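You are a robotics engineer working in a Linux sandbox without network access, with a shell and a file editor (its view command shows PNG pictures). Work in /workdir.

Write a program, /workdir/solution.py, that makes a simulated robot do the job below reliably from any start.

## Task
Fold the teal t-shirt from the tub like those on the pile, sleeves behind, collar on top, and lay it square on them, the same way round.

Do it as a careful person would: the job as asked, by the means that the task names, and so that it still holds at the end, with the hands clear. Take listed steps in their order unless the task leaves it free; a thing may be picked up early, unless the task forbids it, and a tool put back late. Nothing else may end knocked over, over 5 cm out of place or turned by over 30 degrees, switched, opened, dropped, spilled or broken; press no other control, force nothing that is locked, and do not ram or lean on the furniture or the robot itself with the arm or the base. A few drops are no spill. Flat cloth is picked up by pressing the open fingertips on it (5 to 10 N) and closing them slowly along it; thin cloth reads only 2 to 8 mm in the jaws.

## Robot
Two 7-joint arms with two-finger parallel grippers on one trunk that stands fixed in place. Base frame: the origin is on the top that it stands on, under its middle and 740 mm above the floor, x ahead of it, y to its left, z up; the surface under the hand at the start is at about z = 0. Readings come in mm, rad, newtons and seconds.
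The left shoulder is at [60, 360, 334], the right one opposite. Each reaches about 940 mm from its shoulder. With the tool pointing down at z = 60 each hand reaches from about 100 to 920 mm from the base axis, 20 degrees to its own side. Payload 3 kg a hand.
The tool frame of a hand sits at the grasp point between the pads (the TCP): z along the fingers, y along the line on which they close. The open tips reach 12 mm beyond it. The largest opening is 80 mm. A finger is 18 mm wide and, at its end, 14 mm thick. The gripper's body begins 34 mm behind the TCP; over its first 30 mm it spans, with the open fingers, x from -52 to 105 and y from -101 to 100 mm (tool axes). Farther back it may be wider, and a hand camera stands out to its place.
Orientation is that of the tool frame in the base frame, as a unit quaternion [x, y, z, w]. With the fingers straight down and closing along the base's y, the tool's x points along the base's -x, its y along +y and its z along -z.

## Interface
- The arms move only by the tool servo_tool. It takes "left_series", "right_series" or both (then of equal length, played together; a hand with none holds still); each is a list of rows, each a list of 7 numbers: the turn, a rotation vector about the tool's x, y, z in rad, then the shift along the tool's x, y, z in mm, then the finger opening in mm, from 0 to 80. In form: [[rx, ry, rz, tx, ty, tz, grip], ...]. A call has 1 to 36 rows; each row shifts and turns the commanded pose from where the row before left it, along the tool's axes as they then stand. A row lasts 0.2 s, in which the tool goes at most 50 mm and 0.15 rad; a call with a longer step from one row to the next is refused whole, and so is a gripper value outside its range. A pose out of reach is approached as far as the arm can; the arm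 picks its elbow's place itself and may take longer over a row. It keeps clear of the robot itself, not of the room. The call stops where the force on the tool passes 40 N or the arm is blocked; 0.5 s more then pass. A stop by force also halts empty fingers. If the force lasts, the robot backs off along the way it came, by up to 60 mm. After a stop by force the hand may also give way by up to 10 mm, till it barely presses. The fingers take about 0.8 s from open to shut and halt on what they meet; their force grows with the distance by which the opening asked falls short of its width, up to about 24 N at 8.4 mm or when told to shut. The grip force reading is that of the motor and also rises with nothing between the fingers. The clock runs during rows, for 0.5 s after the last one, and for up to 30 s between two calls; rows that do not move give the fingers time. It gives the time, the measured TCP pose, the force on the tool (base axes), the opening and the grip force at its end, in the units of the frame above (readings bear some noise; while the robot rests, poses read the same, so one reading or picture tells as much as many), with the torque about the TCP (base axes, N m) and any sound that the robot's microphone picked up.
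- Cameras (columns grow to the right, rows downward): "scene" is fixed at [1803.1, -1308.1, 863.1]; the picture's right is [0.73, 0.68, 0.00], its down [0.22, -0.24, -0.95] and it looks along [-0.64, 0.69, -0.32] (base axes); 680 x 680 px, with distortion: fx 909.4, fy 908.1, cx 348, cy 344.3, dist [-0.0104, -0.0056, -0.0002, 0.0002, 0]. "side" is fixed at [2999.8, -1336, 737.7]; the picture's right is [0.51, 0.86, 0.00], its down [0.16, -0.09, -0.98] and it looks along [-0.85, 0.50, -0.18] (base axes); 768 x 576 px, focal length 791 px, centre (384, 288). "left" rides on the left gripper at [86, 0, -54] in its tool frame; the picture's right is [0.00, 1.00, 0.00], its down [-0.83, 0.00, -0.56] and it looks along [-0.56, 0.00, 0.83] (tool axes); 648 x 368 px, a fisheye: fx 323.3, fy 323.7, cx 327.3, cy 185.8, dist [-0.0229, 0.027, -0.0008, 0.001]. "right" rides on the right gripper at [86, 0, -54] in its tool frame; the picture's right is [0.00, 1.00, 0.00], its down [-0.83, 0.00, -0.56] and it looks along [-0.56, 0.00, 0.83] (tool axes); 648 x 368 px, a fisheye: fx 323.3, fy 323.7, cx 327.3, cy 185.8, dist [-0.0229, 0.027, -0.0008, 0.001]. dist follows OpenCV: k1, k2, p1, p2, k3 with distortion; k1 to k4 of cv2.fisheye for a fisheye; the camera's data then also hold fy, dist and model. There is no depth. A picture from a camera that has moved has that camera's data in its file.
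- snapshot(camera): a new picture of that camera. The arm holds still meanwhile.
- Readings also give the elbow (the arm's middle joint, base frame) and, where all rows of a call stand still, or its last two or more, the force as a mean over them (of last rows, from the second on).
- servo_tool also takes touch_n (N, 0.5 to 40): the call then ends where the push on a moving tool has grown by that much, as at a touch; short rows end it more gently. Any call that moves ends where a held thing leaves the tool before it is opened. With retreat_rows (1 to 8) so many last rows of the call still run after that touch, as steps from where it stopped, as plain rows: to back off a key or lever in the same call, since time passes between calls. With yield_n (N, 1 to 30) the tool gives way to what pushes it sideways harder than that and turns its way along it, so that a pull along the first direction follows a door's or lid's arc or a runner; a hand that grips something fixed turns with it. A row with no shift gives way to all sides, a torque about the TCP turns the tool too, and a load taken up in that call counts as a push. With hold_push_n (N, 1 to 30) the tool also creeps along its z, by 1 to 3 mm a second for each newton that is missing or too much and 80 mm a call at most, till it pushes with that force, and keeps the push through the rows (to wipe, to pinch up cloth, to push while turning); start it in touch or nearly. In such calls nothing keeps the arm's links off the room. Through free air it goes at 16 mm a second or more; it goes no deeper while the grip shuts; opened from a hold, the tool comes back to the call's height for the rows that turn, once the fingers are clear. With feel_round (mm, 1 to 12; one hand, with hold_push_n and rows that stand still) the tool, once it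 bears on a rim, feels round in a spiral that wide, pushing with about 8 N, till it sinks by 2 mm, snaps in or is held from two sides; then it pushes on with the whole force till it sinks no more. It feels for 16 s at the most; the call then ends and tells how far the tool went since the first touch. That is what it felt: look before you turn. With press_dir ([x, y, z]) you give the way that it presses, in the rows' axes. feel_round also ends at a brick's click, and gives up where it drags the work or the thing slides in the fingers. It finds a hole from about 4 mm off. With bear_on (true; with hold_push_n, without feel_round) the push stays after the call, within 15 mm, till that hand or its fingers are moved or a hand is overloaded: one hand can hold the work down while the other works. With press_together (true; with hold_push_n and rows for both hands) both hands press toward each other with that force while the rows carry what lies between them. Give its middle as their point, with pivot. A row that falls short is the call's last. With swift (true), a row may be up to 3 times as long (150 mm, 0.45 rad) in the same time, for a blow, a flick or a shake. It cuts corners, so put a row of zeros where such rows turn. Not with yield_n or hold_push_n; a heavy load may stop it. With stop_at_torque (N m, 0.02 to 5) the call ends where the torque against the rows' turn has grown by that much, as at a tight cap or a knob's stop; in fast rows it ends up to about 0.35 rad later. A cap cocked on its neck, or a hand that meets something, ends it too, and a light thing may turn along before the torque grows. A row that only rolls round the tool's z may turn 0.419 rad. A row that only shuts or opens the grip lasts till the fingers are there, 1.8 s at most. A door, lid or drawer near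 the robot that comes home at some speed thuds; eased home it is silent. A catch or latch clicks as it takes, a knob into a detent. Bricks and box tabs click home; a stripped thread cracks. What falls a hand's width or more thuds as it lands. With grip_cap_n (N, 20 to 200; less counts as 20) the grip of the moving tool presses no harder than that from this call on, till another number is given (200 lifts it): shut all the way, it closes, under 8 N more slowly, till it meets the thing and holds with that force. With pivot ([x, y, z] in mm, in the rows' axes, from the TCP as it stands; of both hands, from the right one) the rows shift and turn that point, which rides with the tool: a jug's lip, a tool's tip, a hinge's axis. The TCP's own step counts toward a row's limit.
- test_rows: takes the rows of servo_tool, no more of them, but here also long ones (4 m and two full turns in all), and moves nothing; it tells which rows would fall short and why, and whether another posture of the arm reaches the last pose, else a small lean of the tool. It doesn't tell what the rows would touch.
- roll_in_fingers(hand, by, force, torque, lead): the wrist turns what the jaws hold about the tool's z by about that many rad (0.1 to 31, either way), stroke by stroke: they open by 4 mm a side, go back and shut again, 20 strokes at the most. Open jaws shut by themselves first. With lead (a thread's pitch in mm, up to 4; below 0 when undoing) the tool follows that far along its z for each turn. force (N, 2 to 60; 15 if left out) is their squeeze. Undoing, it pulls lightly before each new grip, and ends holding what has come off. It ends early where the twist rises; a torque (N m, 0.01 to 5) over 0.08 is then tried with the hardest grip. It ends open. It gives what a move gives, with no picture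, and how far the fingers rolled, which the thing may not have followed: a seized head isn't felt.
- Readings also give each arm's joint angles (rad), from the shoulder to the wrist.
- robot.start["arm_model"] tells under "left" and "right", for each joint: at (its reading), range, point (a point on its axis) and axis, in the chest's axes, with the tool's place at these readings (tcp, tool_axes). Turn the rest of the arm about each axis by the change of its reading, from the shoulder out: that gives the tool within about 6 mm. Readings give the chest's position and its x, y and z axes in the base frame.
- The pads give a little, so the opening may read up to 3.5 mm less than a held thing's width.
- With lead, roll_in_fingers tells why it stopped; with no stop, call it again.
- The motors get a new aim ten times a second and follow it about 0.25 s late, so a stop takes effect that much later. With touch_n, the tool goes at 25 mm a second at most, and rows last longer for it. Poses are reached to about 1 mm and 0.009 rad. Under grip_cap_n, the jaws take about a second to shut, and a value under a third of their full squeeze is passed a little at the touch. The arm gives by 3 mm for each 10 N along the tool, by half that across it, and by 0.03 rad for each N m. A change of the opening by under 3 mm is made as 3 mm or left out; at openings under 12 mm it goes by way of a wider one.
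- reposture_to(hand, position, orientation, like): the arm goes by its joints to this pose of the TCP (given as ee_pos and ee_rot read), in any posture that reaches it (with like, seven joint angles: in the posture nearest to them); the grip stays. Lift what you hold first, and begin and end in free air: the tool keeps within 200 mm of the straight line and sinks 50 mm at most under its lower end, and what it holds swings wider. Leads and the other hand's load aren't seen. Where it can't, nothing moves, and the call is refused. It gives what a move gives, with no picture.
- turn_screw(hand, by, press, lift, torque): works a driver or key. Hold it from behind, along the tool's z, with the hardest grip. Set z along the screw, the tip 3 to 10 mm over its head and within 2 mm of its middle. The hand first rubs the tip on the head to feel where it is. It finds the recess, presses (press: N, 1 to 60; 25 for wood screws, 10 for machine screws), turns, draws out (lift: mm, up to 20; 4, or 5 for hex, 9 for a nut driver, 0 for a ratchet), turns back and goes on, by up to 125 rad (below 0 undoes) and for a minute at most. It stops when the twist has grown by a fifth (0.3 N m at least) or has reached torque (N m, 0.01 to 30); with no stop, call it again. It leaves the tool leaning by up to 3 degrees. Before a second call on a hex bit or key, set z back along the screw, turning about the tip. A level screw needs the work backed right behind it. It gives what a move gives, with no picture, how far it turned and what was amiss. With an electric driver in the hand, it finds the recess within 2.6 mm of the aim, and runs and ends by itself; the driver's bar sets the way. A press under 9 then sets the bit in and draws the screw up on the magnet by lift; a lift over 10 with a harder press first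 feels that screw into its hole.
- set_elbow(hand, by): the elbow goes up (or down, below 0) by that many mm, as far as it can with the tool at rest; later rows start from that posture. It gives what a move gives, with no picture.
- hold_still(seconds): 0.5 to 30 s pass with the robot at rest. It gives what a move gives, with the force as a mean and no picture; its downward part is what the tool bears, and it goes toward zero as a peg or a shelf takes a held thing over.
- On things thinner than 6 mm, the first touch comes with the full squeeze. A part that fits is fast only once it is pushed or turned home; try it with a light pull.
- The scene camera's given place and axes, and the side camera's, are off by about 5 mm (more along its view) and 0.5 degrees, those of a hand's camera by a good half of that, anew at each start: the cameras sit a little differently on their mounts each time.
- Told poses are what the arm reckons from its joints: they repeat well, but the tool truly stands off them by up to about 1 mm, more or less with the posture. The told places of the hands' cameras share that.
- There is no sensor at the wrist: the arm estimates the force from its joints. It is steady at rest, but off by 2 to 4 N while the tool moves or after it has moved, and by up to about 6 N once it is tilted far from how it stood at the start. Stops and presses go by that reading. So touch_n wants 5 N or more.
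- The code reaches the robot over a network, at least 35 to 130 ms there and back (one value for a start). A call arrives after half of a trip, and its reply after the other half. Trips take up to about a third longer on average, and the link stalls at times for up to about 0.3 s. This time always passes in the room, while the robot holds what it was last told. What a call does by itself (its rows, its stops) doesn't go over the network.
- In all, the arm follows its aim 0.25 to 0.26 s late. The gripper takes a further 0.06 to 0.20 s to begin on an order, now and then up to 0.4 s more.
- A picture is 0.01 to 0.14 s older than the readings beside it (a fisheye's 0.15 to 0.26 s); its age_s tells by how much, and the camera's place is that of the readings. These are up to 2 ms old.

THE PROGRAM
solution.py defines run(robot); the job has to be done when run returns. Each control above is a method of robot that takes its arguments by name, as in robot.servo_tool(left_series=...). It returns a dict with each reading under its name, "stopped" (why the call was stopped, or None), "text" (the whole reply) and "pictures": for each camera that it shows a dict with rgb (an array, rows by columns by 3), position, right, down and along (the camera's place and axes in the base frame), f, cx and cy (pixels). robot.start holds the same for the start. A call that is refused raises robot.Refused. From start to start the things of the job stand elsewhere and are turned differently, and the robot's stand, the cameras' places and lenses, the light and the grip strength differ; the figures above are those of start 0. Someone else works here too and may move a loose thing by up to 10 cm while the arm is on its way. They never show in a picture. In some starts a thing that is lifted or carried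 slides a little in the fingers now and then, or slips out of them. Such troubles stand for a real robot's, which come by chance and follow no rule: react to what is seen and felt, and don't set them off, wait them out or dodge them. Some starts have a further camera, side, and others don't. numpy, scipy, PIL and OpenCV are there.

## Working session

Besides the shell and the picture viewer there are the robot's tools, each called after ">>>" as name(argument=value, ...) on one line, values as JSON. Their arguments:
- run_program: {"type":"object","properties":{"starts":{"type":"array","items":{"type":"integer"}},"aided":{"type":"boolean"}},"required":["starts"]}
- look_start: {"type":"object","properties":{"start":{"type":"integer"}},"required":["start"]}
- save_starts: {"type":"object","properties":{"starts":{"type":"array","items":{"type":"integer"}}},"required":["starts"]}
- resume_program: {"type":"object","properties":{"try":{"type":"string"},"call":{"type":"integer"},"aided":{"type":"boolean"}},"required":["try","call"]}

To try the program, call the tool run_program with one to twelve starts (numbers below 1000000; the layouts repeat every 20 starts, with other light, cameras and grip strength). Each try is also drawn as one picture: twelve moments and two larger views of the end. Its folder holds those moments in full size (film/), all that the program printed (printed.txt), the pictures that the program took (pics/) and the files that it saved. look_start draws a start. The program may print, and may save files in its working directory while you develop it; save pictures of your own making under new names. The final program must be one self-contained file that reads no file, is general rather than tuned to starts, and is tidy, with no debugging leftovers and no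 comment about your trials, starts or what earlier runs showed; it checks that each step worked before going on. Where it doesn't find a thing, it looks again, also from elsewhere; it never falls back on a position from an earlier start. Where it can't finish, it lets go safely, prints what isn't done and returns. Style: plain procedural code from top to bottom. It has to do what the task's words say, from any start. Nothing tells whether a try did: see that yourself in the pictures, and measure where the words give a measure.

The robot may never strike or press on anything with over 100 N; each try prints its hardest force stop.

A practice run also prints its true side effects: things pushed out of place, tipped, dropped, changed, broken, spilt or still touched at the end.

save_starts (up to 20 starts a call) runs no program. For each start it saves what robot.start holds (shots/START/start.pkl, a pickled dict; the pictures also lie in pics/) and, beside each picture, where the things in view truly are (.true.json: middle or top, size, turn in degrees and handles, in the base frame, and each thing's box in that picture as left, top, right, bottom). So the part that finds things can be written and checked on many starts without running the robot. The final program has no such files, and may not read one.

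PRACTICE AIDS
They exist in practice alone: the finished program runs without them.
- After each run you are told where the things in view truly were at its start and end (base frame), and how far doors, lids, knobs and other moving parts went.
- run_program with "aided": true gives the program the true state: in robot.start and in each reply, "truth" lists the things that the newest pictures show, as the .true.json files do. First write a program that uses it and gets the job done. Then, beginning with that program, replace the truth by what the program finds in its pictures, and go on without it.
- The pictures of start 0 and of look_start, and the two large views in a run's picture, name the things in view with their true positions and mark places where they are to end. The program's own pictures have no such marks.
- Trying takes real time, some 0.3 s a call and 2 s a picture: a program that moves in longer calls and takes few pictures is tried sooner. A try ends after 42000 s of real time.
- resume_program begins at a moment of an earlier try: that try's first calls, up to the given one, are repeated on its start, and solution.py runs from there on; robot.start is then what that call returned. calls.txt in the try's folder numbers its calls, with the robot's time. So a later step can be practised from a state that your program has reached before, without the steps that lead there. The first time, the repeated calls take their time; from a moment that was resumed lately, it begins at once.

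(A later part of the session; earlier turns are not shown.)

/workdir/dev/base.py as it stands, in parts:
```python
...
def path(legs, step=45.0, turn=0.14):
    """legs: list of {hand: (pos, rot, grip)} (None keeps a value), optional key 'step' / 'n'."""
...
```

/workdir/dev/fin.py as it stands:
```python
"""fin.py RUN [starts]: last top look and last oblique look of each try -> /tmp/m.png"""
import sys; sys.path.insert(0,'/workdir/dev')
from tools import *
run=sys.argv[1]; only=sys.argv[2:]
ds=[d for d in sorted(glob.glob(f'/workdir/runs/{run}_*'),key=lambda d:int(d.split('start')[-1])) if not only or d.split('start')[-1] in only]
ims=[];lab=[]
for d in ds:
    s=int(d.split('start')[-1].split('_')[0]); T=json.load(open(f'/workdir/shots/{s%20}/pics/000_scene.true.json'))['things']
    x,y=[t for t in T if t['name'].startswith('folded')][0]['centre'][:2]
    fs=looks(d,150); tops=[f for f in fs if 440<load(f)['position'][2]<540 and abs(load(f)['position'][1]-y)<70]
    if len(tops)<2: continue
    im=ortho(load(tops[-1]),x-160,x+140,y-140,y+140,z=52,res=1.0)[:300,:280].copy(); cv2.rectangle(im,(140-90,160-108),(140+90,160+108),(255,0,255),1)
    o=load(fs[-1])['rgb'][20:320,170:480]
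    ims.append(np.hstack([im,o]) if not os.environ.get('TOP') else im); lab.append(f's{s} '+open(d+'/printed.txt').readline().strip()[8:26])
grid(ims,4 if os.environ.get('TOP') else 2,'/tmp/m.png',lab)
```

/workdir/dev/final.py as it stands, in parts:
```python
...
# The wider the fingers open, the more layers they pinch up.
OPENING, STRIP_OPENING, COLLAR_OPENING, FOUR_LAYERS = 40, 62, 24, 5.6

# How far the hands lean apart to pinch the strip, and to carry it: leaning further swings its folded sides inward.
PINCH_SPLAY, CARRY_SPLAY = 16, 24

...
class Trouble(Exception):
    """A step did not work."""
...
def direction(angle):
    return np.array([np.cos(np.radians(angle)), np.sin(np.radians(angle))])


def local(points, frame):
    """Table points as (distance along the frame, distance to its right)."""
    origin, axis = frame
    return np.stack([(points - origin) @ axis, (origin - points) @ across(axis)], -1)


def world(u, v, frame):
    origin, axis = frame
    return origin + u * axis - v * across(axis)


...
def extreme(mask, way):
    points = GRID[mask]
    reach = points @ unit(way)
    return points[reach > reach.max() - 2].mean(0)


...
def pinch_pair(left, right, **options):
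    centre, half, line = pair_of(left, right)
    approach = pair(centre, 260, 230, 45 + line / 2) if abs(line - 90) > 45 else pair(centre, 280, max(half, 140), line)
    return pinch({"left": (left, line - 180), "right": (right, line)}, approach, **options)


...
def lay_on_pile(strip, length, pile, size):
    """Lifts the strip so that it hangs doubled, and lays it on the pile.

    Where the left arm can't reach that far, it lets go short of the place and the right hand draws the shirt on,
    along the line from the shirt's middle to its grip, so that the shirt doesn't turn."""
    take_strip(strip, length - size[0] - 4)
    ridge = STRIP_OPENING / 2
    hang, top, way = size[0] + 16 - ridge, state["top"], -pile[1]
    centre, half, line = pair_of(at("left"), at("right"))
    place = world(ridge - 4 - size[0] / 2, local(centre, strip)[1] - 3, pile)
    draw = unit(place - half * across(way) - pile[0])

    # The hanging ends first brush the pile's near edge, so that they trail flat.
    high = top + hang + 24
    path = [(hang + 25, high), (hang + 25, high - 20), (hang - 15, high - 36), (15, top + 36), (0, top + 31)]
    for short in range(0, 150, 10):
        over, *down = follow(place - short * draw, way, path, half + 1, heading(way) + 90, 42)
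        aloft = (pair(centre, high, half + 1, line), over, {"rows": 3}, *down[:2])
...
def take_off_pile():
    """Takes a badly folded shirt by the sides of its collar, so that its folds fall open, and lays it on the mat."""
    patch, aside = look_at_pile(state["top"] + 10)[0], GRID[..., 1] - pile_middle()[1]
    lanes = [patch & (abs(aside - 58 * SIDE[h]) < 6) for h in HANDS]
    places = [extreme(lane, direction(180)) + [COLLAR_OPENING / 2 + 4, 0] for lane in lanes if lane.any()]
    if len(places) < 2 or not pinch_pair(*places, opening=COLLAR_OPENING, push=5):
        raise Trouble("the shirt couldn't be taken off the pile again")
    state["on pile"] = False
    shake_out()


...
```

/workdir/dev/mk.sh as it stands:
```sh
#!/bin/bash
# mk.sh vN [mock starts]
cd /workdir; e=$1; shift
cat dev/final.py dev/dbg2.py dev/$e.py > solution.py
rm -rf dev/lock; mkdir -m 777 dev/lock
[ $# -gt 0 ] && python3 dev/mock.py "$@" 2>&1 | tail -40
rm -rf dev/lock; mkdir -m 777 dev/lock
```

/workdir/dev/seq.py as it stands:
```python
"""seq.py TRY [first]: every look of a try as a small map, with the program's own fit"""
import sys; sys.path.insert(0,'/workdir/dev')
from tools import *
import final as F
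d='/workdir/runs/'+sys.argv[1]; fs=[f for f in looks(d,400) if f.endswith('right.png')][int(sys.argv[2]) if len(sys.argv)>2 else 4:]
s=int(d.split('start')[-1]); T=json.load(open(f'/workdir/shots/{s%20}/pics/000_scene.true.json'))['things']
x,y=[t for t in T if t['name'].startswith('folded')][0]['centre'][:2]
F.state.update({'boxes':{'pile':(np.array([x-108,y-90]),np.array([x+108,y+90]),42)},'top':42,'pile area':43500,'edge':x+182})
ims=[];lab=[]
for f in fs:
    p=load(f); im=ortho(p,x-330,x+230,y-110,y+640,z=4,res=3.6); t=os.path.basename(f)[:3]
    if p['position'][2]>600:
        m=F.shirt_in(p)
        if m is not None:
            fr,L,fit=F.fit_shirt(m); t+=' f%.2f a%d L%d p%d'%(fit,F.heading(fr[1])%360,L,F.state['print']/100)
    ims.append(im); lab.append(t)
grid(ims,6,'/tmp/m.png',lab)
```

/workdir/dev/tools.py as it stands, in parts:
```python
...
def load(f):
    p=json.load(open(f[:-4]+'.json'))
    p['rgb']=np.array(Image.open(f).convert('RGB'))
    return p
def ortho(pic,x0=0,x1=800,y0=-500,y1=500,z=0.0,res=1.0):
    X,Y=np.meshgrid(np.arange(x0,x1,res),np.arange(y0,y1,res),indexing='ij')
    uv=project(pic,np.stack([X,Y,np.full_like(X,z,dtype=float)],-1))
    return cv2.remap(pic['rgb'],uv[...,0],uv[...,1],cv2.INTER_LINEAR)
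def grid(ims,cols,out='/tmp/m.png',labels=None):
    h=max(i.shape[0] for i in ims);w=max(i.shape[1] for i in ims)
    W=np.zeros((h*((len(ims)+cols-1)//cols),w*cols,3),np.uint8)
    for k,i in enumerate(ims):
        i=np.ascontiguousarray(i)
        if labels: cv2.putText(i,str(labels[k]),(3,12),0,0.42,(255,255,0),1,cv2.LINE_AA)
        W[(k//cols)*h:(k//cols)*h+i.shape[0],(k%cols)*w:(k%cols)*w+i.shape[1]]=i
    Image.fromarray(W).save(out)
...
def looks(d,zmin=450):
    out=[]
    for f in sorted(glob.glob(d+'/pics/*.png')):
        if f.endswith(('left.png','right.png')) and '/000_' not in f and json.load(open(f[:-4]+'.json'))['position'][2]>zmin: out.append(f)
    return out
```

```bash
cd /workdir; for r in 039 040; do grep -E "juts|hold_push|!|Error" runs/${r}_start358/log.txt | cut -c1-170; done; python3 - <<'E'
import sys; sys.path.insert(0,'/workdir/dev')
from tools import *
ims=[];lab=[]
for r in ('039','040'):
    fs=[f for f in looks(f'/workdir/runs/{r}_start358',150) if int(os.path.basename(f)[:3])>90]
    x,y=534,-325
    im=ortho(load(fs[0]),x-160,x+140,y-140,y+140,z=52,res=1.0)[:300,:280].copy(); cv2.rectangle(im,(140-90,160-108),(140+90,160+108),(255,0,255),1)
    ims+=[im,load(fs[1])['rgb'][20:320,170:480]]; lab+=[r,r]
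    if len(fs)>3: ims.append(ortho(load(fs[-1]),200,760,-300,300,z=4,res=2)); lab.append('redo')
grid(ims,4,'/tmp/m.png',lab)
E
```

```text
#t=138.0 r=119 move 5 {'hold_push_n': 10, 'grip_cap_n': 20}  | l 518,17,17 F0,-1,10 w7.8 f20 lean15 e302,277,534 | r 510,-70,19 F-1,1,10 w7.1 f21 lean15 e289,-283,554
    juts [8, -4, -4, 4] mark [-90, -66]
#t=138.0 r=123 move 5 {'hold_push_n': 10, 'grip_cap_n': 20}  | l 517,17,17 F0,-1,10 w7.8 f20 lean15 e303,279,534 | r 509,-70,19 F0,0,10 w7.4 f18 lean15 e288,-283,554
    juts [8, -4, -2, 4] mark [-90, -68]
#t=169.1 r=958 move 9 {'hold_push_n': 5, 'grip_cap_n': 20}  | l 440,-264,61 F2,2,5 w0.0 f15 lean15 e278,159,471 | r 441,-375,62 F1,0,4 w0.0 f20 lean3 e199,-360,629
    !take_off_pile the shirt couldn't be taken off the pile again
```

View /tmp/m.png

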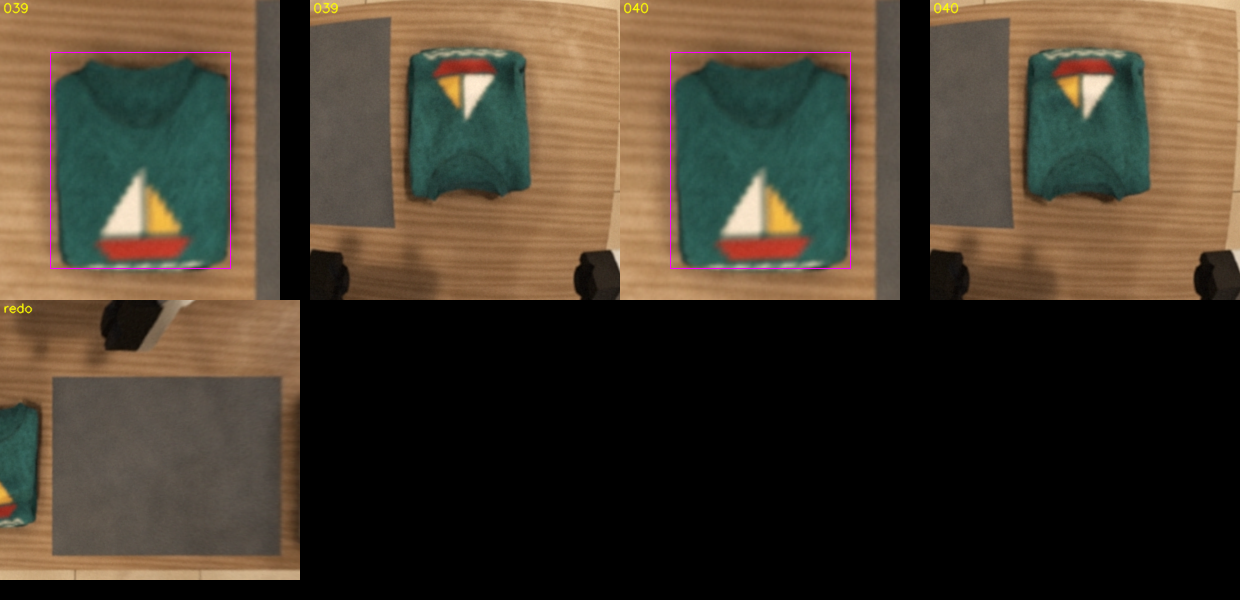

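```bash
cd /workdir && python3 - <<'E'
s=open('dev/final.py').read()
def rep(a,b):
    global s
    assert s.count(a)==1,(s.count(a),a)
    s=s.replace(a,b)
rep("OPENING, STRIP_OPENING, COLLAR_OPENING, FOUR_LAYERS = 40, 62, 24, 5.6","OPENING, STRIP_OPENING, COLLAR_OPENINGS, FOUR_LAYERS = 40, 62, (30, 36, 44), 5.6")
rep("PINCH_SPLAY, CARRY_SPLAY = 16, 24","PINCH_SPLAY, CARRY_SPLAY = 16, 20")
rep("place = world(ridge - 4 - size[0] / 2, local(centre, strip)[1] - 3, pile)","place = world(ridge - 7 - size[0] / 2, local(centre, strip)[1], pile)")
rep('''    places = [extreme(lane, direction(180)) + [COLLAR_OPENING / 2 + 4, 0] for lane in lanes if lane.any()]
    if len(places) < 2 or not pinch_pair(*places, opening=COLLAR_OPENING, push=5):
        raise Trouble("the shirt couldn't be taken off the pile again")
''','''    tips = [extreme(lane, direction(180)) for lane in lanes if lane.any()]
    for opening in COLLAR_OPENINGS:
        if len(tips) == 2 and pinch_pair(*(tip + [opening / 2 + 8, 0] for tip in tips), opening=opening):
            break
    else:
        raise Trouble("the shirt couldn't be taken off the pile again")
''')
open('dev/final.py','w').write(s)
E
cat > dev/v29.py <<'E'


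def setup():
    pass


_cs = check_stack
_n = []


def check_stack(*a):
    _cs(*a)
    if not _n:
        _n.append(1)
        raise Trouble("forced")


MOST_ROUNDS = 3
E
awk 'length>120' dev/final.py; dev/mk.sh v29 0 16; grep -c EXC /tmp/log.txt; grep -E "take_off|Traceback" /tmp/log.txt; cp dev/final.py solution.py; cp dev/final.py dev/final_041.py; sed -n '/^def take_strip/,/^def fold_and_stack/p' solution.py
```

```text
A step failed: forced
Not done: the shirt didn't come to lie flat, so it isn't folded
0 t=224 cpu=9 ['([410,', '([680,', '([410,', '([410,', '([680,'] ['11', '12', '11', '11', '12'] 
A step failed: forced
Not done: the shirt didn't come to lie flat, so it isn't folded
16 t=229 cpu=7 ['([250,', '([530,', '([250,', '([250,', '([530,'] ['11', '12', '11', '11', '12'] t=184 left wrist 190 t=184 left wrist 200 t=189 left wrist 200 t=191 left wrist 200 t=191 left wrist 210 t=38 left q7 t=38 left wrist 180 t=38 left wrist 200 t=38 left wrist 210 t=44 ARMS -10 t=44 ARMS -20
0
    >take_off_pile
def take_strip(frame, u):
    """Pinches the strip at the distance u from its hem; a hand that lacks room or reads too thin tries further out."""
    options = {"opening": STRIP_OPENING, "push": 10, "splay": PINCH_SPLAY}
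    for lane in STRIP_LANE + np.array([0, 2, 4, 8]):
        with suppress(NoRoom):
            if pinch_pair(*(world(u, SIDE[h] * lane, frame) for h in HANDS), **options):
                break
    else:
        raise Trouble("the folded strip couldn't be pinched")
    for hand in HANDS:
        for further in (3, 7):
            if not holding(hand) or width(hand) < FOUR_LAYERS:
                set_fingers(STRIP_OPENING, [hand])
                place = world(u, SIDE[hand] * (lane + further), frame)
                with suppress(NoRoom):
                    # A press leaves the hand's aim below its reading, so it is first lifted in a move of its own.
                    go({hand: (at(hand) + 32 * UP, state[hand][1])})
                    pinch({hand: (place, yaw_of(hand, state[hand][1]))}, height=50, **options)
        if not holding(hand):
            raise Trouble("the fingers missed the folded strip")


def lay_on_pile(strip, length, pile, size):
    """Lifts the strip so that it hangs doubled, and lays it on the pile.

    Where the left arm can't reach that far, it lets go short of the place and the right hand draws the shirt on,
    along the line from the shirt's middle to its grip, so that the shirt doesn't turn."""
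    take_strip(strip, length - size[0] - 4)
    ridge = STRIP_OPENING / 2
    hang, top, way = size[0] + 16 - ridge, state["top"], -pile[1]
    centre, half, line = pair_of(at("left"), at("right"))
    place = world(ridge - 7 - size[0] / 2, local(centre, strip)[1], pile)
    draw = unit(place - half * across(way) - pile[0])

    # The hanging ends first brush the pile's near edge, so that they trail flat.
    high = top + hang + 24
    path = [(hang + 25, high), (hang + 25, high - 20), (hang - 15, high - 36), (15, top + 36), (0, top + 31)]
    for short in range(0, 150, 10):
        over, *down = follow(place - short * draw, way, path, half + 1, heading(way) + 90, 42)
        aloft = (pair(centre, high, half + 1, line), over, {"rows": 3}, *down[:2])
        legs = [leg | {"splay": CARRY_SPLAY} for leg in aloft] + [leg | {"splay": PINCH_SPLAY} for leg in down[2:]]
        easy = lean(legs[-1], splay=PINCH_SPLAY)[1] < MOST_STRAIN
        if easy and any(in_reach(tracks_of(legs, margin)) for margin in MARGINS):
            break
    else:
        raise Trouble("the pile is out of the left arm's reach")
    carry(*legs)
    state["on pile"] = True
    if short:
        let_go(way, 32, ["left"])
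        go({"right": (at("right") + [*(short * draw), 3], state["right"][1]), "step": 12})
    let_go(way, 32, ["right"] if short else HANDS)
    go(pair(pile[0] + [-40, 100], 300, 140))


def check_stack(pile, size):
    """Checks that the folded shirt lies within the pile's edges, with its print at the far end like theirs."""
    patch, mark = look_at_pile(state["top"] + 10)
    points = local(GRID[patch], pile)
    jut, excess = (abs(points).max(0) - size / 2).max(), (np.ptp(points, axis=0) - size).max()
    if jut > MOST_JUT or excess > MOST_EXCESS:
        raise Trouble(f"the folded shirt juts out over the pile by {jut:.0f} mm")
    if local(GRID[mark], pile)[:, 0].max() > -30:
        raise Trouble("the folded shirt doesn't cover the pile")


def fold_and_stack(mask, frame, length):
```

>>> run_program(starts=[360,362,363,365,366,371,372,373,374,376,377,378], aided=false)

```text
start 360: the program ran to its end; ended at 177 s after 101 calls; force stops 0; side effects: none; picture: runs/041_start360/film.png
truly, at the start (base frame, mm): teal t-shirt middle [587.0, 171.0, 31.0], its own corners (two of the hem, then the upper outer ends) [[577.0, 204.0, 8.0], [569.0, 178.0, 1.0], [499.0, 116.0, 1.0], [688.0, 195.0, 2.0]], the middle of its top edge [603.0, 127.0, 2.0], 21% lying open; folded teal t-shirt middle [534.0, -325.0, 31.0], turned 91.0 degrees; folded teal t-shirt middle [535.0, -328.0, 10.0], turned 89.0 degrees; white washing tub middle [533.0, 404.0, 35.0], turned 89.0 degrees
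truly, at the end (base frame, mm): teal t-shirt middle [551.0, -326.0, 55.0], its own corners (two of the hem, then the upper outer ends) [[456.0, -370.0, 58.0], [443.0, -305.0, 50.0], [501.0, -390.0, 54.0], [518.0, -272.0, 55.0]], the middle of its top edge [441.0, -323.0, 49.0], 24% lying open; white washing tub middle [533.0, 404.0, 35.0], turned 89.0 degrees; folded teal t-shirt middle [534.0, -325.0, 31.0], turned 91.0 degrees
The shirt is folded and lies on the pile.

start 362: the program ran to its end; ended at 185 s after 101 calls; force stops 0; side effects: none; picture: runs/041_start362/film.png
truly, at the start (base frame, mm): teal t-shirt middle [480.0, 277.0, 31.0], its own corners (two of the hem, then the upper outer ends) [[468.0, 309.0, 8.0], [461.0, 283.0, 1.0], [395.0, 217.0, 1.0], [579.0, 306.0, 2.0]], the middle of its top edge [498.0, 233.0, 2.0], 21% lying open; white washing tub middle [490.0, 560.0, 35.0], turned 90.0 degrees; folded teal t-shirt middle [484.0, -175.0, 31.0], turned 91.0 degrees; folded teal t-shirt middle [485.0, -178.0, 10.0], turned 89.0 degrees
truly, at the end (base frame, mm): teal t-shirt middle [494.0, -177.0, 56.0], its own corners (two of the hem, then the upper outer ends) [[405.0, -204.0, 62.0], [400.0, -150.0, 56.0], [455.0, -170.0, 50.0], [428.0, -146.0, 68.0]], the middle of its top edge [390.0, -181.0, 43.0], 27% lying open; white washing tub middle [490.0, 560.0, 35.0], turned 90.0 degrees
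The shirt is folded and lies on the pile.

start 363: the program ran to its end; ended at 166 s after 95 calls; force stops 0; side effects: none; picture: runs/041_start363/film.png
truly, at the start (base frame, mm): teal t-shirt middle [477.0, -22.0, 31.0], its own corners (two of the hem, then the upper outer ends) [[461.0, 8.0, 8.0], [458.0, -19.0, 1.0], [400.0, -92.0, 1.0], [572.0, 19.0, 2.0]], the middle of its top edge [501.0, -63.0, 2.0], 22% lying open; white washing tub middle [482.0, 256.0, 35.0], turned 89.0 degrees; folded teal t-shirt middle [484.0, -475.0, 31.0], turned 91.0 degrees; folded teal t-shirt middle [485.0, -478.0, 10.0], turned 89.0 degrees
truly, at the end (base frame, mm): teal t-shirt middle [493.0, -470.0, 54.0], its own corners (two of the hem, then the upper outer ends) [[395.0, -511.0, 52.0], [398.0, -456.0, 52.0], [445.0, -491.0, 48.0], [463.0, -404.0, 55.0]], the middle of its top edge [384.0, -460.0, 47.0], 25% lying open; folded teal t-shirt middle [490.0, -474.0, 31.0], turned 90.0 degrees; folded teal t-shirt middle [491.0, -476.0, 10.0], turned 87.0 degrees
The shirt is folded and lies on the pile.

start 365: the program ran to its end; ended at 499 s after 262 calls; force stops 1, the hardest at 64 N; side effects: none; picture: runs/041_start365/film.png
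truly, at the start (base frame, mm): teal t-shirt middle [466.0, 244.0, 31.0], its own corners (two of the hem, then the upper outer ends) [[469.0, 278.0, 8.0], [452.0, 257.0, 1.0], [364.0, 226.0, 1.0], [569.0, 227.0, 2.0]], the middle of its top edge [464.0, 196.0, 2.0], 21% lying open; white washing tub middle [443.0, 503.0, 35.0], turned 90.0 degrees; folded teal t-shirt middle [434.0, -225.0, 31.0], turned 91.0 degrees
truly, at the end (base frame, mm): teal t-shirt middle [413.0, 90.0, 5.0], its own corners (two of the hem, then the upper outer ends) [[600.0, -72.0, 2.0], [602.0, 243.0, 1.0], [285.0, 296.0, 20.0], [282.0, -82.0, 1.0]], the middle of its top edge [217.0, 92.0, 2.0], 89% lying open; white washing tub middle [443.0, 503.0, 35.0], turned 90.0 degrees
A step failed: a move stopped in row 5 (left hand): the force on the tool passed its limit at 64 N (the readings are from after the stop); the commanded pose is now the measured one
Not done: the shirt didn't come to lie flat, so it isn't folded

start 366: the program ran to its end; ended at 170 s after 95 calls; force stops 0; side effects: none; picture: runs/041_start366/film.png
truly, at the start (base frame, mm): teal t-shirt middle [566.0, 47.0, 31.0], its own corners (two of the hem, then the upper outer ends) [[544.0, 73.0, 8.0], [547.0, 46.0, 1.0], [506.0, -38.0, 1.0], [650.0, 107.0, 2.0]], the middle of its top edge [598.0, 11.0, 2.0], 21% lying open; white washing tub middle [529.0, 312.0, 35.0], turned 90.0 degrees; folded teal t-shirt middle [527.0, -419.0, 31.0], turned 91.0 degrees; folded teal t-shirt middle [528.0, -423.0, 10.0], turned 89.0 degrees
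truly, at the end (base frame, mm): teal t-shirt middle [533.0, -416.0, 54.0], its own corners (two of the hem, then the upper outer ends) [[425.0, -451.0, 51.0], [429.0, -397.0, 55.0], [480.0, -465.0, 51.0], [505.0, -361.0, 55.0]], the middle of its top edge [427.0, -413.0, 57.0], 25% lying open; folded teal t-shirt middle [527.0, -419.0, 31.0], turned 91.0 degrees; folded teal t-shirt middle [528.0, -423.0, 10.0], turned 89.0 degrees
The shirt is folded and lies on the pile.

start 371: the program ran to its end; ended at 161 s after 90 calls; force stops 0; side effects: none; picture: runs/041_start371/film.png
truly, at the start (base frame, mm): teal t-shirt middle [479.0, 24.0, 31.0], its own corners (two of the hem, then the upper outer ends) [[473.0, 58.0, 8.0], [462.0, 33.0, 1.0], [386.0, -21.0, 1.0], [582.0, 36.0, 2.0]], the middle of its top edge [490.0, -22.0, 2.0], 21% lying open; white washing tub middle [431.0, 308.0, 35.0], turned 89.0 degrees
truly, at the end (base frame, mm): teal t-shirt middle [448.0, -429.0, 56.0], its own corners (two of the hem, then the upper outer ends) [[349.0, -475.0, 51.0], [366.0, -381.0, 60.0], [402.0, -428.0, 47.0], [395.0, -412.0, 53.0]], the middle of its top edge [338.0, -424.0, 44.0], 28% lying open; folded teal t-shirt middle [434.0, -425.0, 31.0], turned 91.0 degrees; folded teal t-shirt middle [435.0, -428.0, 10.0], turned 89.0 degrees; white washing tub middle [431.0, 308.0, 35.0], turned 89.0 degrees
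The shirt is folded and lies on the pile.

start 372: the program ran to its end; ended at 188 s after 101 calls; force stops 0; side effects: none; picture: runs/041_start372/film.png
truly, at the start (base frame, mm): teal t-shirt middle [493.0, 238.0, 31.0], its own corners (two of the hem, then the upper outer ends) [[472.0, 265.0, 8.0], [474.0, 238.0, 1.0], [428.0, 156.0, 1.0], [580.0, 293.0, 2.0]], the middle of its top edge [523.0, 201.0, 2.0], 22% lying open; white washing tub middle [552.0, 503.0, 35.0], turned 89.0 degrees; folded teal t-shirt middle [534.0, -225.0, 31.0], turned 91.0 degrees; folded teal t-shirt middle [535.0, -228.0, 10.0], turned 89.0 degrees
truly, at the end (base frame, mm): teal t-shirt middle [540.0, -221.0, 54.0], its own corners (two of the hem, then the upper outer ends) [[443.0, -263.0, 47.0], [441.0, -193.0, 56.0], [499.0, -268.0, 52.0], [503.0, -159.0, 62.0]], the middle of its top edge [430.0, -204.0, 51.0], 26% lying open; white washing tub middle [552.0, 503.0, 35.0], turned 89.0 degrees
The shirt is folded and lies on the pile.

start 373: the program ran to its end; ended at 158 s after 90 calls; force stops 0; side effects: none; picture: runs/041_start373/film.png
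truly, at the start (base frame, mm): teal t-shirt middle [493.0, 148.0, 31.0], its own corners (two of the hem, then the upper outer ends) [[489.0, 182.0, 8.0], [477.0, 158.0, 1.0], [397.0, 109.0, 1.0], [597.0, 155.0, 2.0]], the middle of its top edge [502.0, 102.0, 2.0], 21% lying open; white washing tub middle [533.0, 410.0, 35.0], turned 90.0 degrees; folded teal t-shirt middle [534.0, -325.0, 31.0], turned 91.0 degrees; folded teal t-shirt middle [535.0, -328.0, 10.0], turned 89.0 degrees; cutlery caddy middle [530.0, 470.0, -145.0], turned 90.0 degrees
truly, at the end (base frame, mm): teal t-shirt middle [541.0, -327.0, 55.0], its own corners (two of the hem, then the upper outer ends) [[442.0, -360.0, 47.0], [435.0, -303.0, 54.0], [500.0, -376.0, 51.0], [513.0, -263.0, 67.0]], the middle of its top edge [436.0, -327.0, 53.0], 24% lying open; white washing tub middle [533.0, 410.0, 35.0], turned 90.0 degrees; folded teal t-shirt middle [534.0, -325.0, 31.0], turned 91.0 degrees
The shirt is folded and lies on the pile.

start 374: the program ran to its end; ended at 187 s after 135 calls; force stops 0; side effects: none; picture: runs/041_start374/film.png
truly, at the start (base frame, mm): teal t-shirt middle [463.0, 200.0, 31.0], its own corners (two of the hem, then the upper outer ends) [[454.0, 233.0, 8.0], [446.0, 207.0, 1.0], [375.0, 146.0, 1.0], [565.0, 223.0, 2.0]], the middle of its top edge [479.0, 155.0, 2.0], 21% lying open; white washing tub middle [498.0, 463.0, 35.0], turned 90.0 degrees; folded teal t-shirt middle [484.0, -275.0, 31.0], turned 91.0 degrees; folded teal t-shirt middle [485.0, -278.0, 10.0], turned 89.0 degrees
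truly, at the end (base frame, mm): teal t-shirt middle [493.0, -267.0, 56.0], its own corners (two of the hem, then the upper outer ends) [[415.0, -270.0, 59.0], [398.0, -228.0, 49.0], [430.0, -290.0, 70.0], [451.0, -219.0, 57.0]], the middle of its top edge [388.0, -273.0, 48.0], 26% lying open; white washing tub middle [498.0, 463.0, 35.0], turned 90.0 degrees
The shirt is folded and lies on the pile.

start 376: the program ran to its end; ended at 208 s after 101 calls; force stops 0; side effects: none; picture: runs/041_start376/film.png
truly, at the start (base frame, mm): teal t-shirt middle [405.0, 307.0, 31.0], its own corners (two of the hem, then the upper outer ends) [[387.0, 336.0, 8.0], [386.0, 309.0, 1.0], [332.0, 233.0, 1.0], [497.0, 353.0, 2.0]], the middle of its top edge [431.0, 267.0, 2.0], 21% lying open; white washing tub middle [390.0, 560.0, 35.0], turned 90.0 degrees; folded teal t-shirt middle [384.0, -175.0, 31.0], turned 91.0 degrees; folded teal t-shirt middle [385.0, -178.0, 10.0], turned 89.0 degrees
truly, at the end (base frame, mm): teal t-shirt middle [392.0, -176.0, 54.0], its own corners (two of the hem, then the upper outer ends) [[287.0, -220.0, 52.0], [284.0, -143.0, 57.0], [338.0, -219.0, 52.0], [360.0, -118.0, 67.0]], the middle of its top edge [284.0, -175.0, 55.0], 26% lying open; white washing tub middle [390.0, 560.0, 35.0], turned 90.0 degrees
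The shirt is folded and lies on the pile.

start 377: the program ran to its end; ended at 196 s after 101 calls; force stops 0; side effects: none; picture: runs/041_start377/film.png
truly, at the start (base frame, mm): teal t-shirt middle [520.0, 306.0, 31.0], its own corners (two of the hem, then the upper outer ends) [[513.0, 340.0, 8.0], [503.0, 315.0, 1.0], [427.0, 260.0, 1.0], [623.0, 320.0, 2.0]], the middle of its top edge [532.0, 260.0, 2.0], 21% lying open; folded teal t-shirt middle [484.0, -175.0, 31.0], turned 91.0 degrees; folded teal t-shirt middle [485.0, -178.0, 10.0], turned 89.0 degrees; white washing tub middle [504.0, 546.0, 35.0], turned 88.0 degrees
truly, at the end (base frame, mm): teal t-shirt middle [489.0, -176.0, 55.0], its own corners (two of the hem, then the upper outer ends) [[389.0, -205.0, 51.0], [383.0, -170.0, 60.0], [448.0, -204.0, 49.0], [462.0, -122.0, 55.0]], the middle of its top edge [381.0, -180.0, 60.0], 24% lying open; white washing tub middle [504.0, 546.0, 35.0], turned 88.0 degrees
The shirt is folded and lies on the pile.

start 378: the program ran to its end; ended at 170 s after 90 calls; force stops 0; side effects: none; picture: runs/041_start378/film.png
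truly, at the start (base frame, mm): teal t-shirt middle [483.0, 135.0, 31.0], its own corners (two of the hem, then the upper outer ends) [[481.0, 169.0, 8.0], [468.0, 146.0, 1.0], [385.0, 102.0, 1.0], [587.0, 133.0, 2.0]], the middle of its top edge [488.0, 87.0, 2.0], 21% lying open; white washing tub middle [543.0, 407.0, 35.0], turned 89.0 degrees; folded teal t-shirt middle [534.0, -325.0, 31.0], turned 91.0 degrees; folded teal t-shirt middle [535.0, -328.0, 10.0], turned 89.0 degrees
truly, at the end (base frame, mm): teal t-shirt middle [540.0, -322.0, 55.0], its own corners (two of the hem, then the upper outer ends) [[438.0, -374.0, 51.0], [433.0, -308.0, 50.0], [480.0, -360.0, 56.0], [504.0, -261.0, 62.0]], the middle of its top edge [436.0, -298.0, 54.0], 25% lying open; white washing tub middle [543.0, 407.0, 35.0], turned 89.0 degrees; folded teal t-shirt middle [534.0, -325.0, 31.0], turned 91.0 degrees
The shirt is folded and lies on the pile.
```

```bash
cd /workdir; python3 dev/judge.py 041; TOP=1 python3 dev/fin.py 041; cp /tmp/m.png /tmp/a.png; python3 dev/seq.py 041_start365 0
```

```text
041_360 juts [-1  8  6  0] ex [7 6] fill 0.72 rough 2.8 (pile 2.8)
041_362 juts [ 0  2  3 10] ex [ 1 13] fill 0.74 rough 2.7 (pile 2.5)
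041_363 juts [ 6  4  7 -6] ex [9 1] fill 0.73 rough 2.8 (pile 2.5)
041_366 juts [ 6 -4 19 -4] ex [ 1 15] fill 0.72 rough 3.4 (pile 2.6)
041_371 juts [ 0  4 11  7] ex [ 3 19] fill 0.75 rough 3.1 (pile 2.5)
041_372 juts [12  0 13  0] ex [11 13] fill 0.72 rough 4.0 (pile 2.5)
041_373 juts [ 6 -3  1 -2] ex [ 3 -1] fill 0.75 rough 3.0 (pile 2.6)
041_374 juts [ 1  3 19 -4] ex [ 4 14] fill 0.86 rough 4.0 (pile 2.6)
041_376 juts [6 2 3 4] ex [7 7] fill 0.74 rough 3.4 (pile 2.4)
041_377 juts [10 -2  1  0] ex [7 1] fill 0.74 rough 2.6 (pile 2.4)
041_378 juts [ 6 -3 19 -4] ex [ 3 15] fill 0.71 rough 5.8 (pile 2.9)
```

View /tmp/a.png

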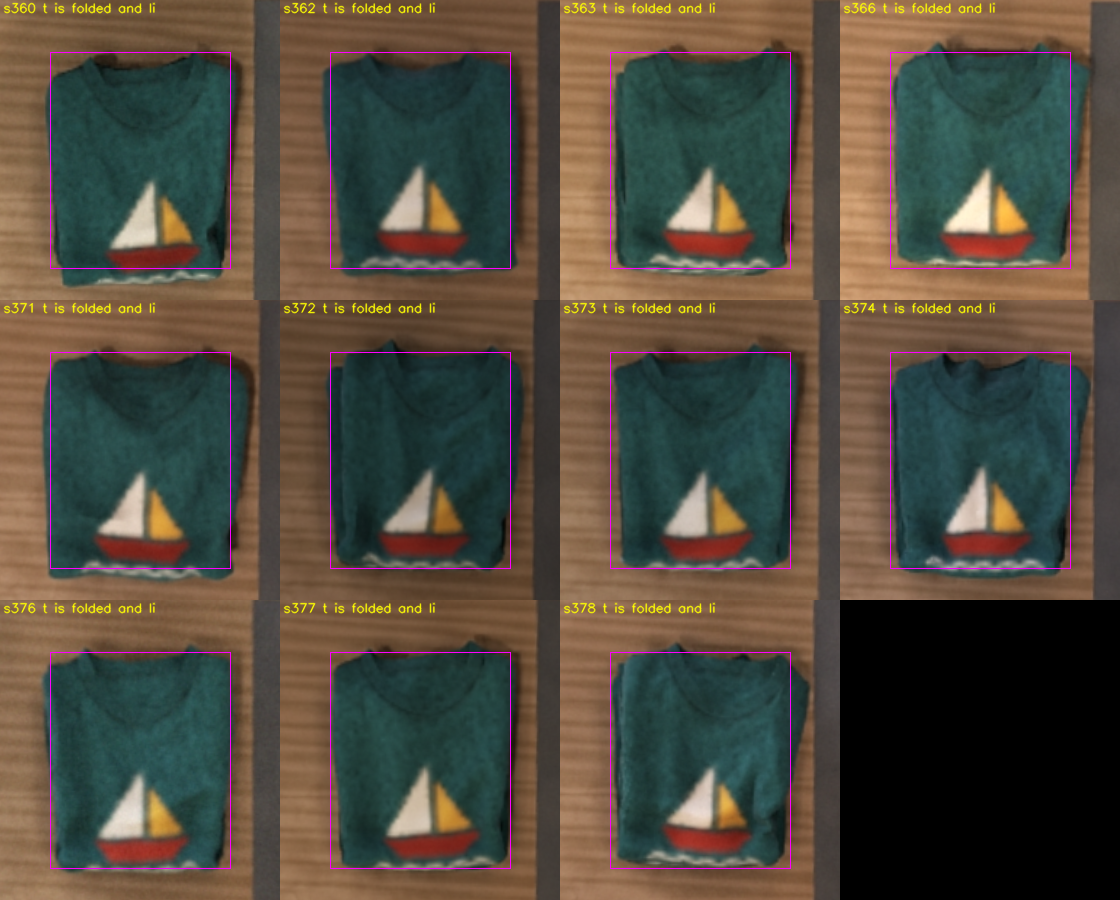

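View /tmp/m.png

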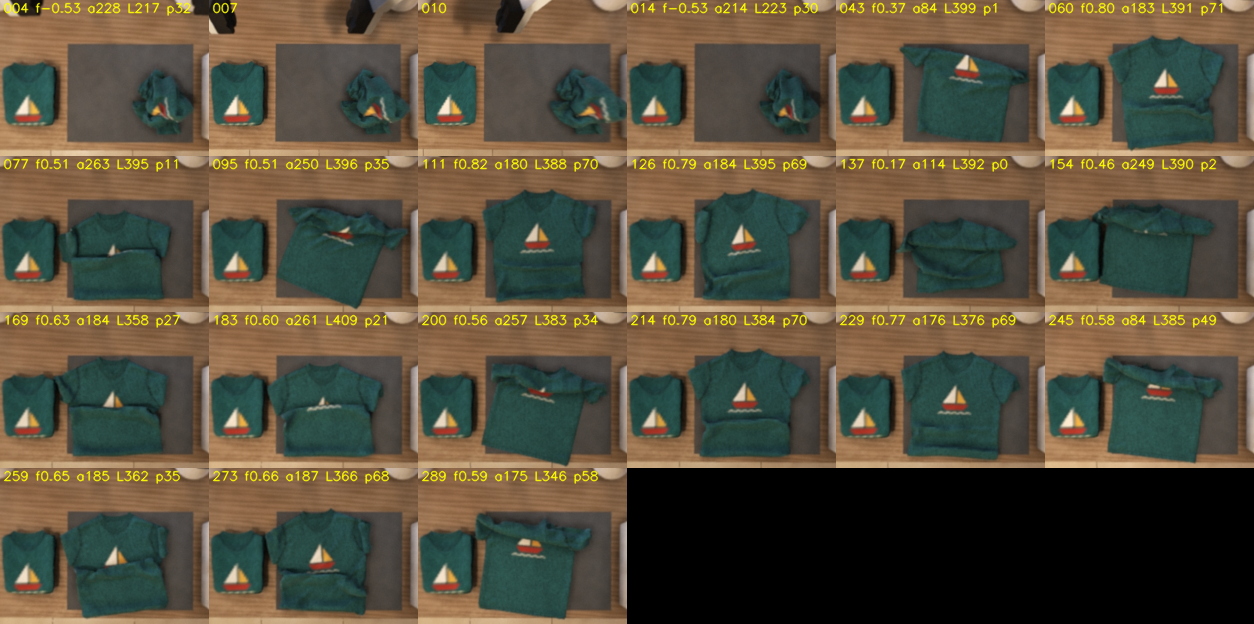

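```bash
cd /workdir && python3 - <<'E'
def seq(t,a,b):
    L=[l.split() for l in open(f'/workdir/runs/{t}/calls.txt') if l[0].isdigit()]
    out=[];prev=0
    for l in L:
        n,tt,k=int(l[0]),float(l[1]),l[3]
        if a<=n<=b: out.append(('%d:S'%n if k=='snapshot' else 't' if k=='test_rows' else '%.1f'%(tt-prev)))
        prev=tt
    print(t,' '.join(out))
seq('041_start365',34,122)
seq('031_start325',34,50)
seq('041_start371',34,50)
seq('041_start373',34,50)
seq('041_start376',45,61)
seq('031_start321',45,92)
E
grep -E "choose_lay \(|swift|fit_shirt \(|limit|passed" runs/029_start245/log.txt | cut -c1-230; python3 dev/seq.py 031_start321 4; cp /tmp/m.png /tmp/a.png;  python3 dev/seq.py 029_start245 4; python3 - <<'E'
from PIL import Image
a,b=Image.open('/tmp/a.png'),Image.open('/tmp/m.png'); c=Image.new('RGB',(a.width,a.height+b.height)); c.paste(a,(0,0)); c.paste(b,(0,a.height)); c.save('/tmp/m.png')
E
```

```text
041_start365 3.8 35:S t 4.7 2.8 t 3.5 t 2.6 t 4.1 1.2 t 3.7 48:S t 4.6 2.8 t 2.8 t 2.4 t 6.6 1.9 t 3.9 61:S t 4.4 2.7 t 2.7 t 3.7 t 4.1 t 3.9 1.4 t 3.8 76:S t 5.1 2.8 t 3.6 t 2.4 t 3.7 1.9 t 3.8 89:S t 5.1 2.8 t 2.9 t 1.5 t 4.2 1.9 t 3.7 102:S t 6.3 2.5 t 4.7 1.1 t 3.6 111:S t 5.2 3.0 t 3.0 t 2.9 t 3.5 t 3.9
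031_start325 3.8 35:S t 4.8 3.8 t 2.9 t 2.6 t 3.4 1.2 t 3.8 48:S t 6.2
041_start371 3.6 35:S t 4.3 2.3 t 3.3 t 2.6 t 3.5 1.1 t 4.0 48:S t 6.6
041_start373 3.6 35:S t 4.6 2.0 t 3.7 t 2.7 t 3.3 2.0 t 4.0 48:S t 6.3
041_start376 4.8 46:S t 5.7 4.1 t 2.9 t 1.7 t 3.5 1.3 t 3.8 59:S t 10.0
031_start321 1.3 t 4.0 48:S t 4.8 4.2 t 2.9 t 2.0 t 3.3 1.2 t 3.7 61:S t 4.6 4.1 t 3.0 t 4.0 t 3.2 t 4.0 1.3 t 3.5 76:S t 4.8 4.1 t 2.9 t 2.7 t 3.3 1.2 t 3.7 89:S t 6.0 4.1
    <fit_shirt (([557, 328],[-0.7, -0.71]),222,-0.511)
    <choose_lay ([330, 110],[-0.98, 0.17],80)
#t=48.6 r=1329 move 11 {'swift': True}  | l 488,316,389 F-3,-2,0 w3.6 f21 lean0 e12,276,646 | r 408,-138,389 F1,1,0 w1.9 f20 lean0 e-17,-356,651
    <choose_lay ([580, 90],[1, 0],90)
#t=80.3 r=2172 move 12 {'swift': True}  | l 579,238,45 F-1,-1,0 w3.4 f19 lean0 e296,437,545 | r 581,-56,46 F0,0,0 w4.3 f21 lean0 e293,-265,542
    <fit_shirt (([469, 264],[-03, -1]),396,0.697)
    <choose_lay ([580, 90],[1, 0],90)
#t=108.3 r=2774 move 12 {'swift': True}  | l 579,254,45 F-2,-2,1 w3.8 f21 lean0 e278,328,576 | r 578,-74,44 F-1,0,0 w3.6 f21 lean0 e296,-281,544
    <fit_shirt (([468, -117],[-0.14, 0.99]),437,0.985)
#t=120.9 r=2942 move 5 {'hold_push_n': 7, 'grip_cap_n': 20} row 5 (left hand): the force on the tool passed its limit at 60 N (th | l 273,234,17 F-3,-1,-1 w28.8 f1 lean27 e230,334,612 | r 335,-109,15 F0,1,1 w30.0 f0 lean7 e218,-25
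    !pinch a move stopped in row 5 (left hand): the force on the tool passed its limit at 60 N (the readings are from after the sto
    !take_by_end a move stopped in row 5 (left hand): the force on the tool passed its limit at 60 N (the readings are from after the sto
    <fit_shirt (([467, -119],[-0.15, 0.99]),442,0.986)
    <choose_lay ([580, 90],[1, 0],90)
#t=148.7 r=3484 move 12 {'swift': True}  | l 579,248,45 F-2,-3,-2 w2.4 f21 lean0 e284,363,571 | r 580,-68,45 F0,2,-1 w3.4 f21 lean0 e317,-317,532
    <fit_shirt (([612, 56],[-1, 02]),428,0.951)
```

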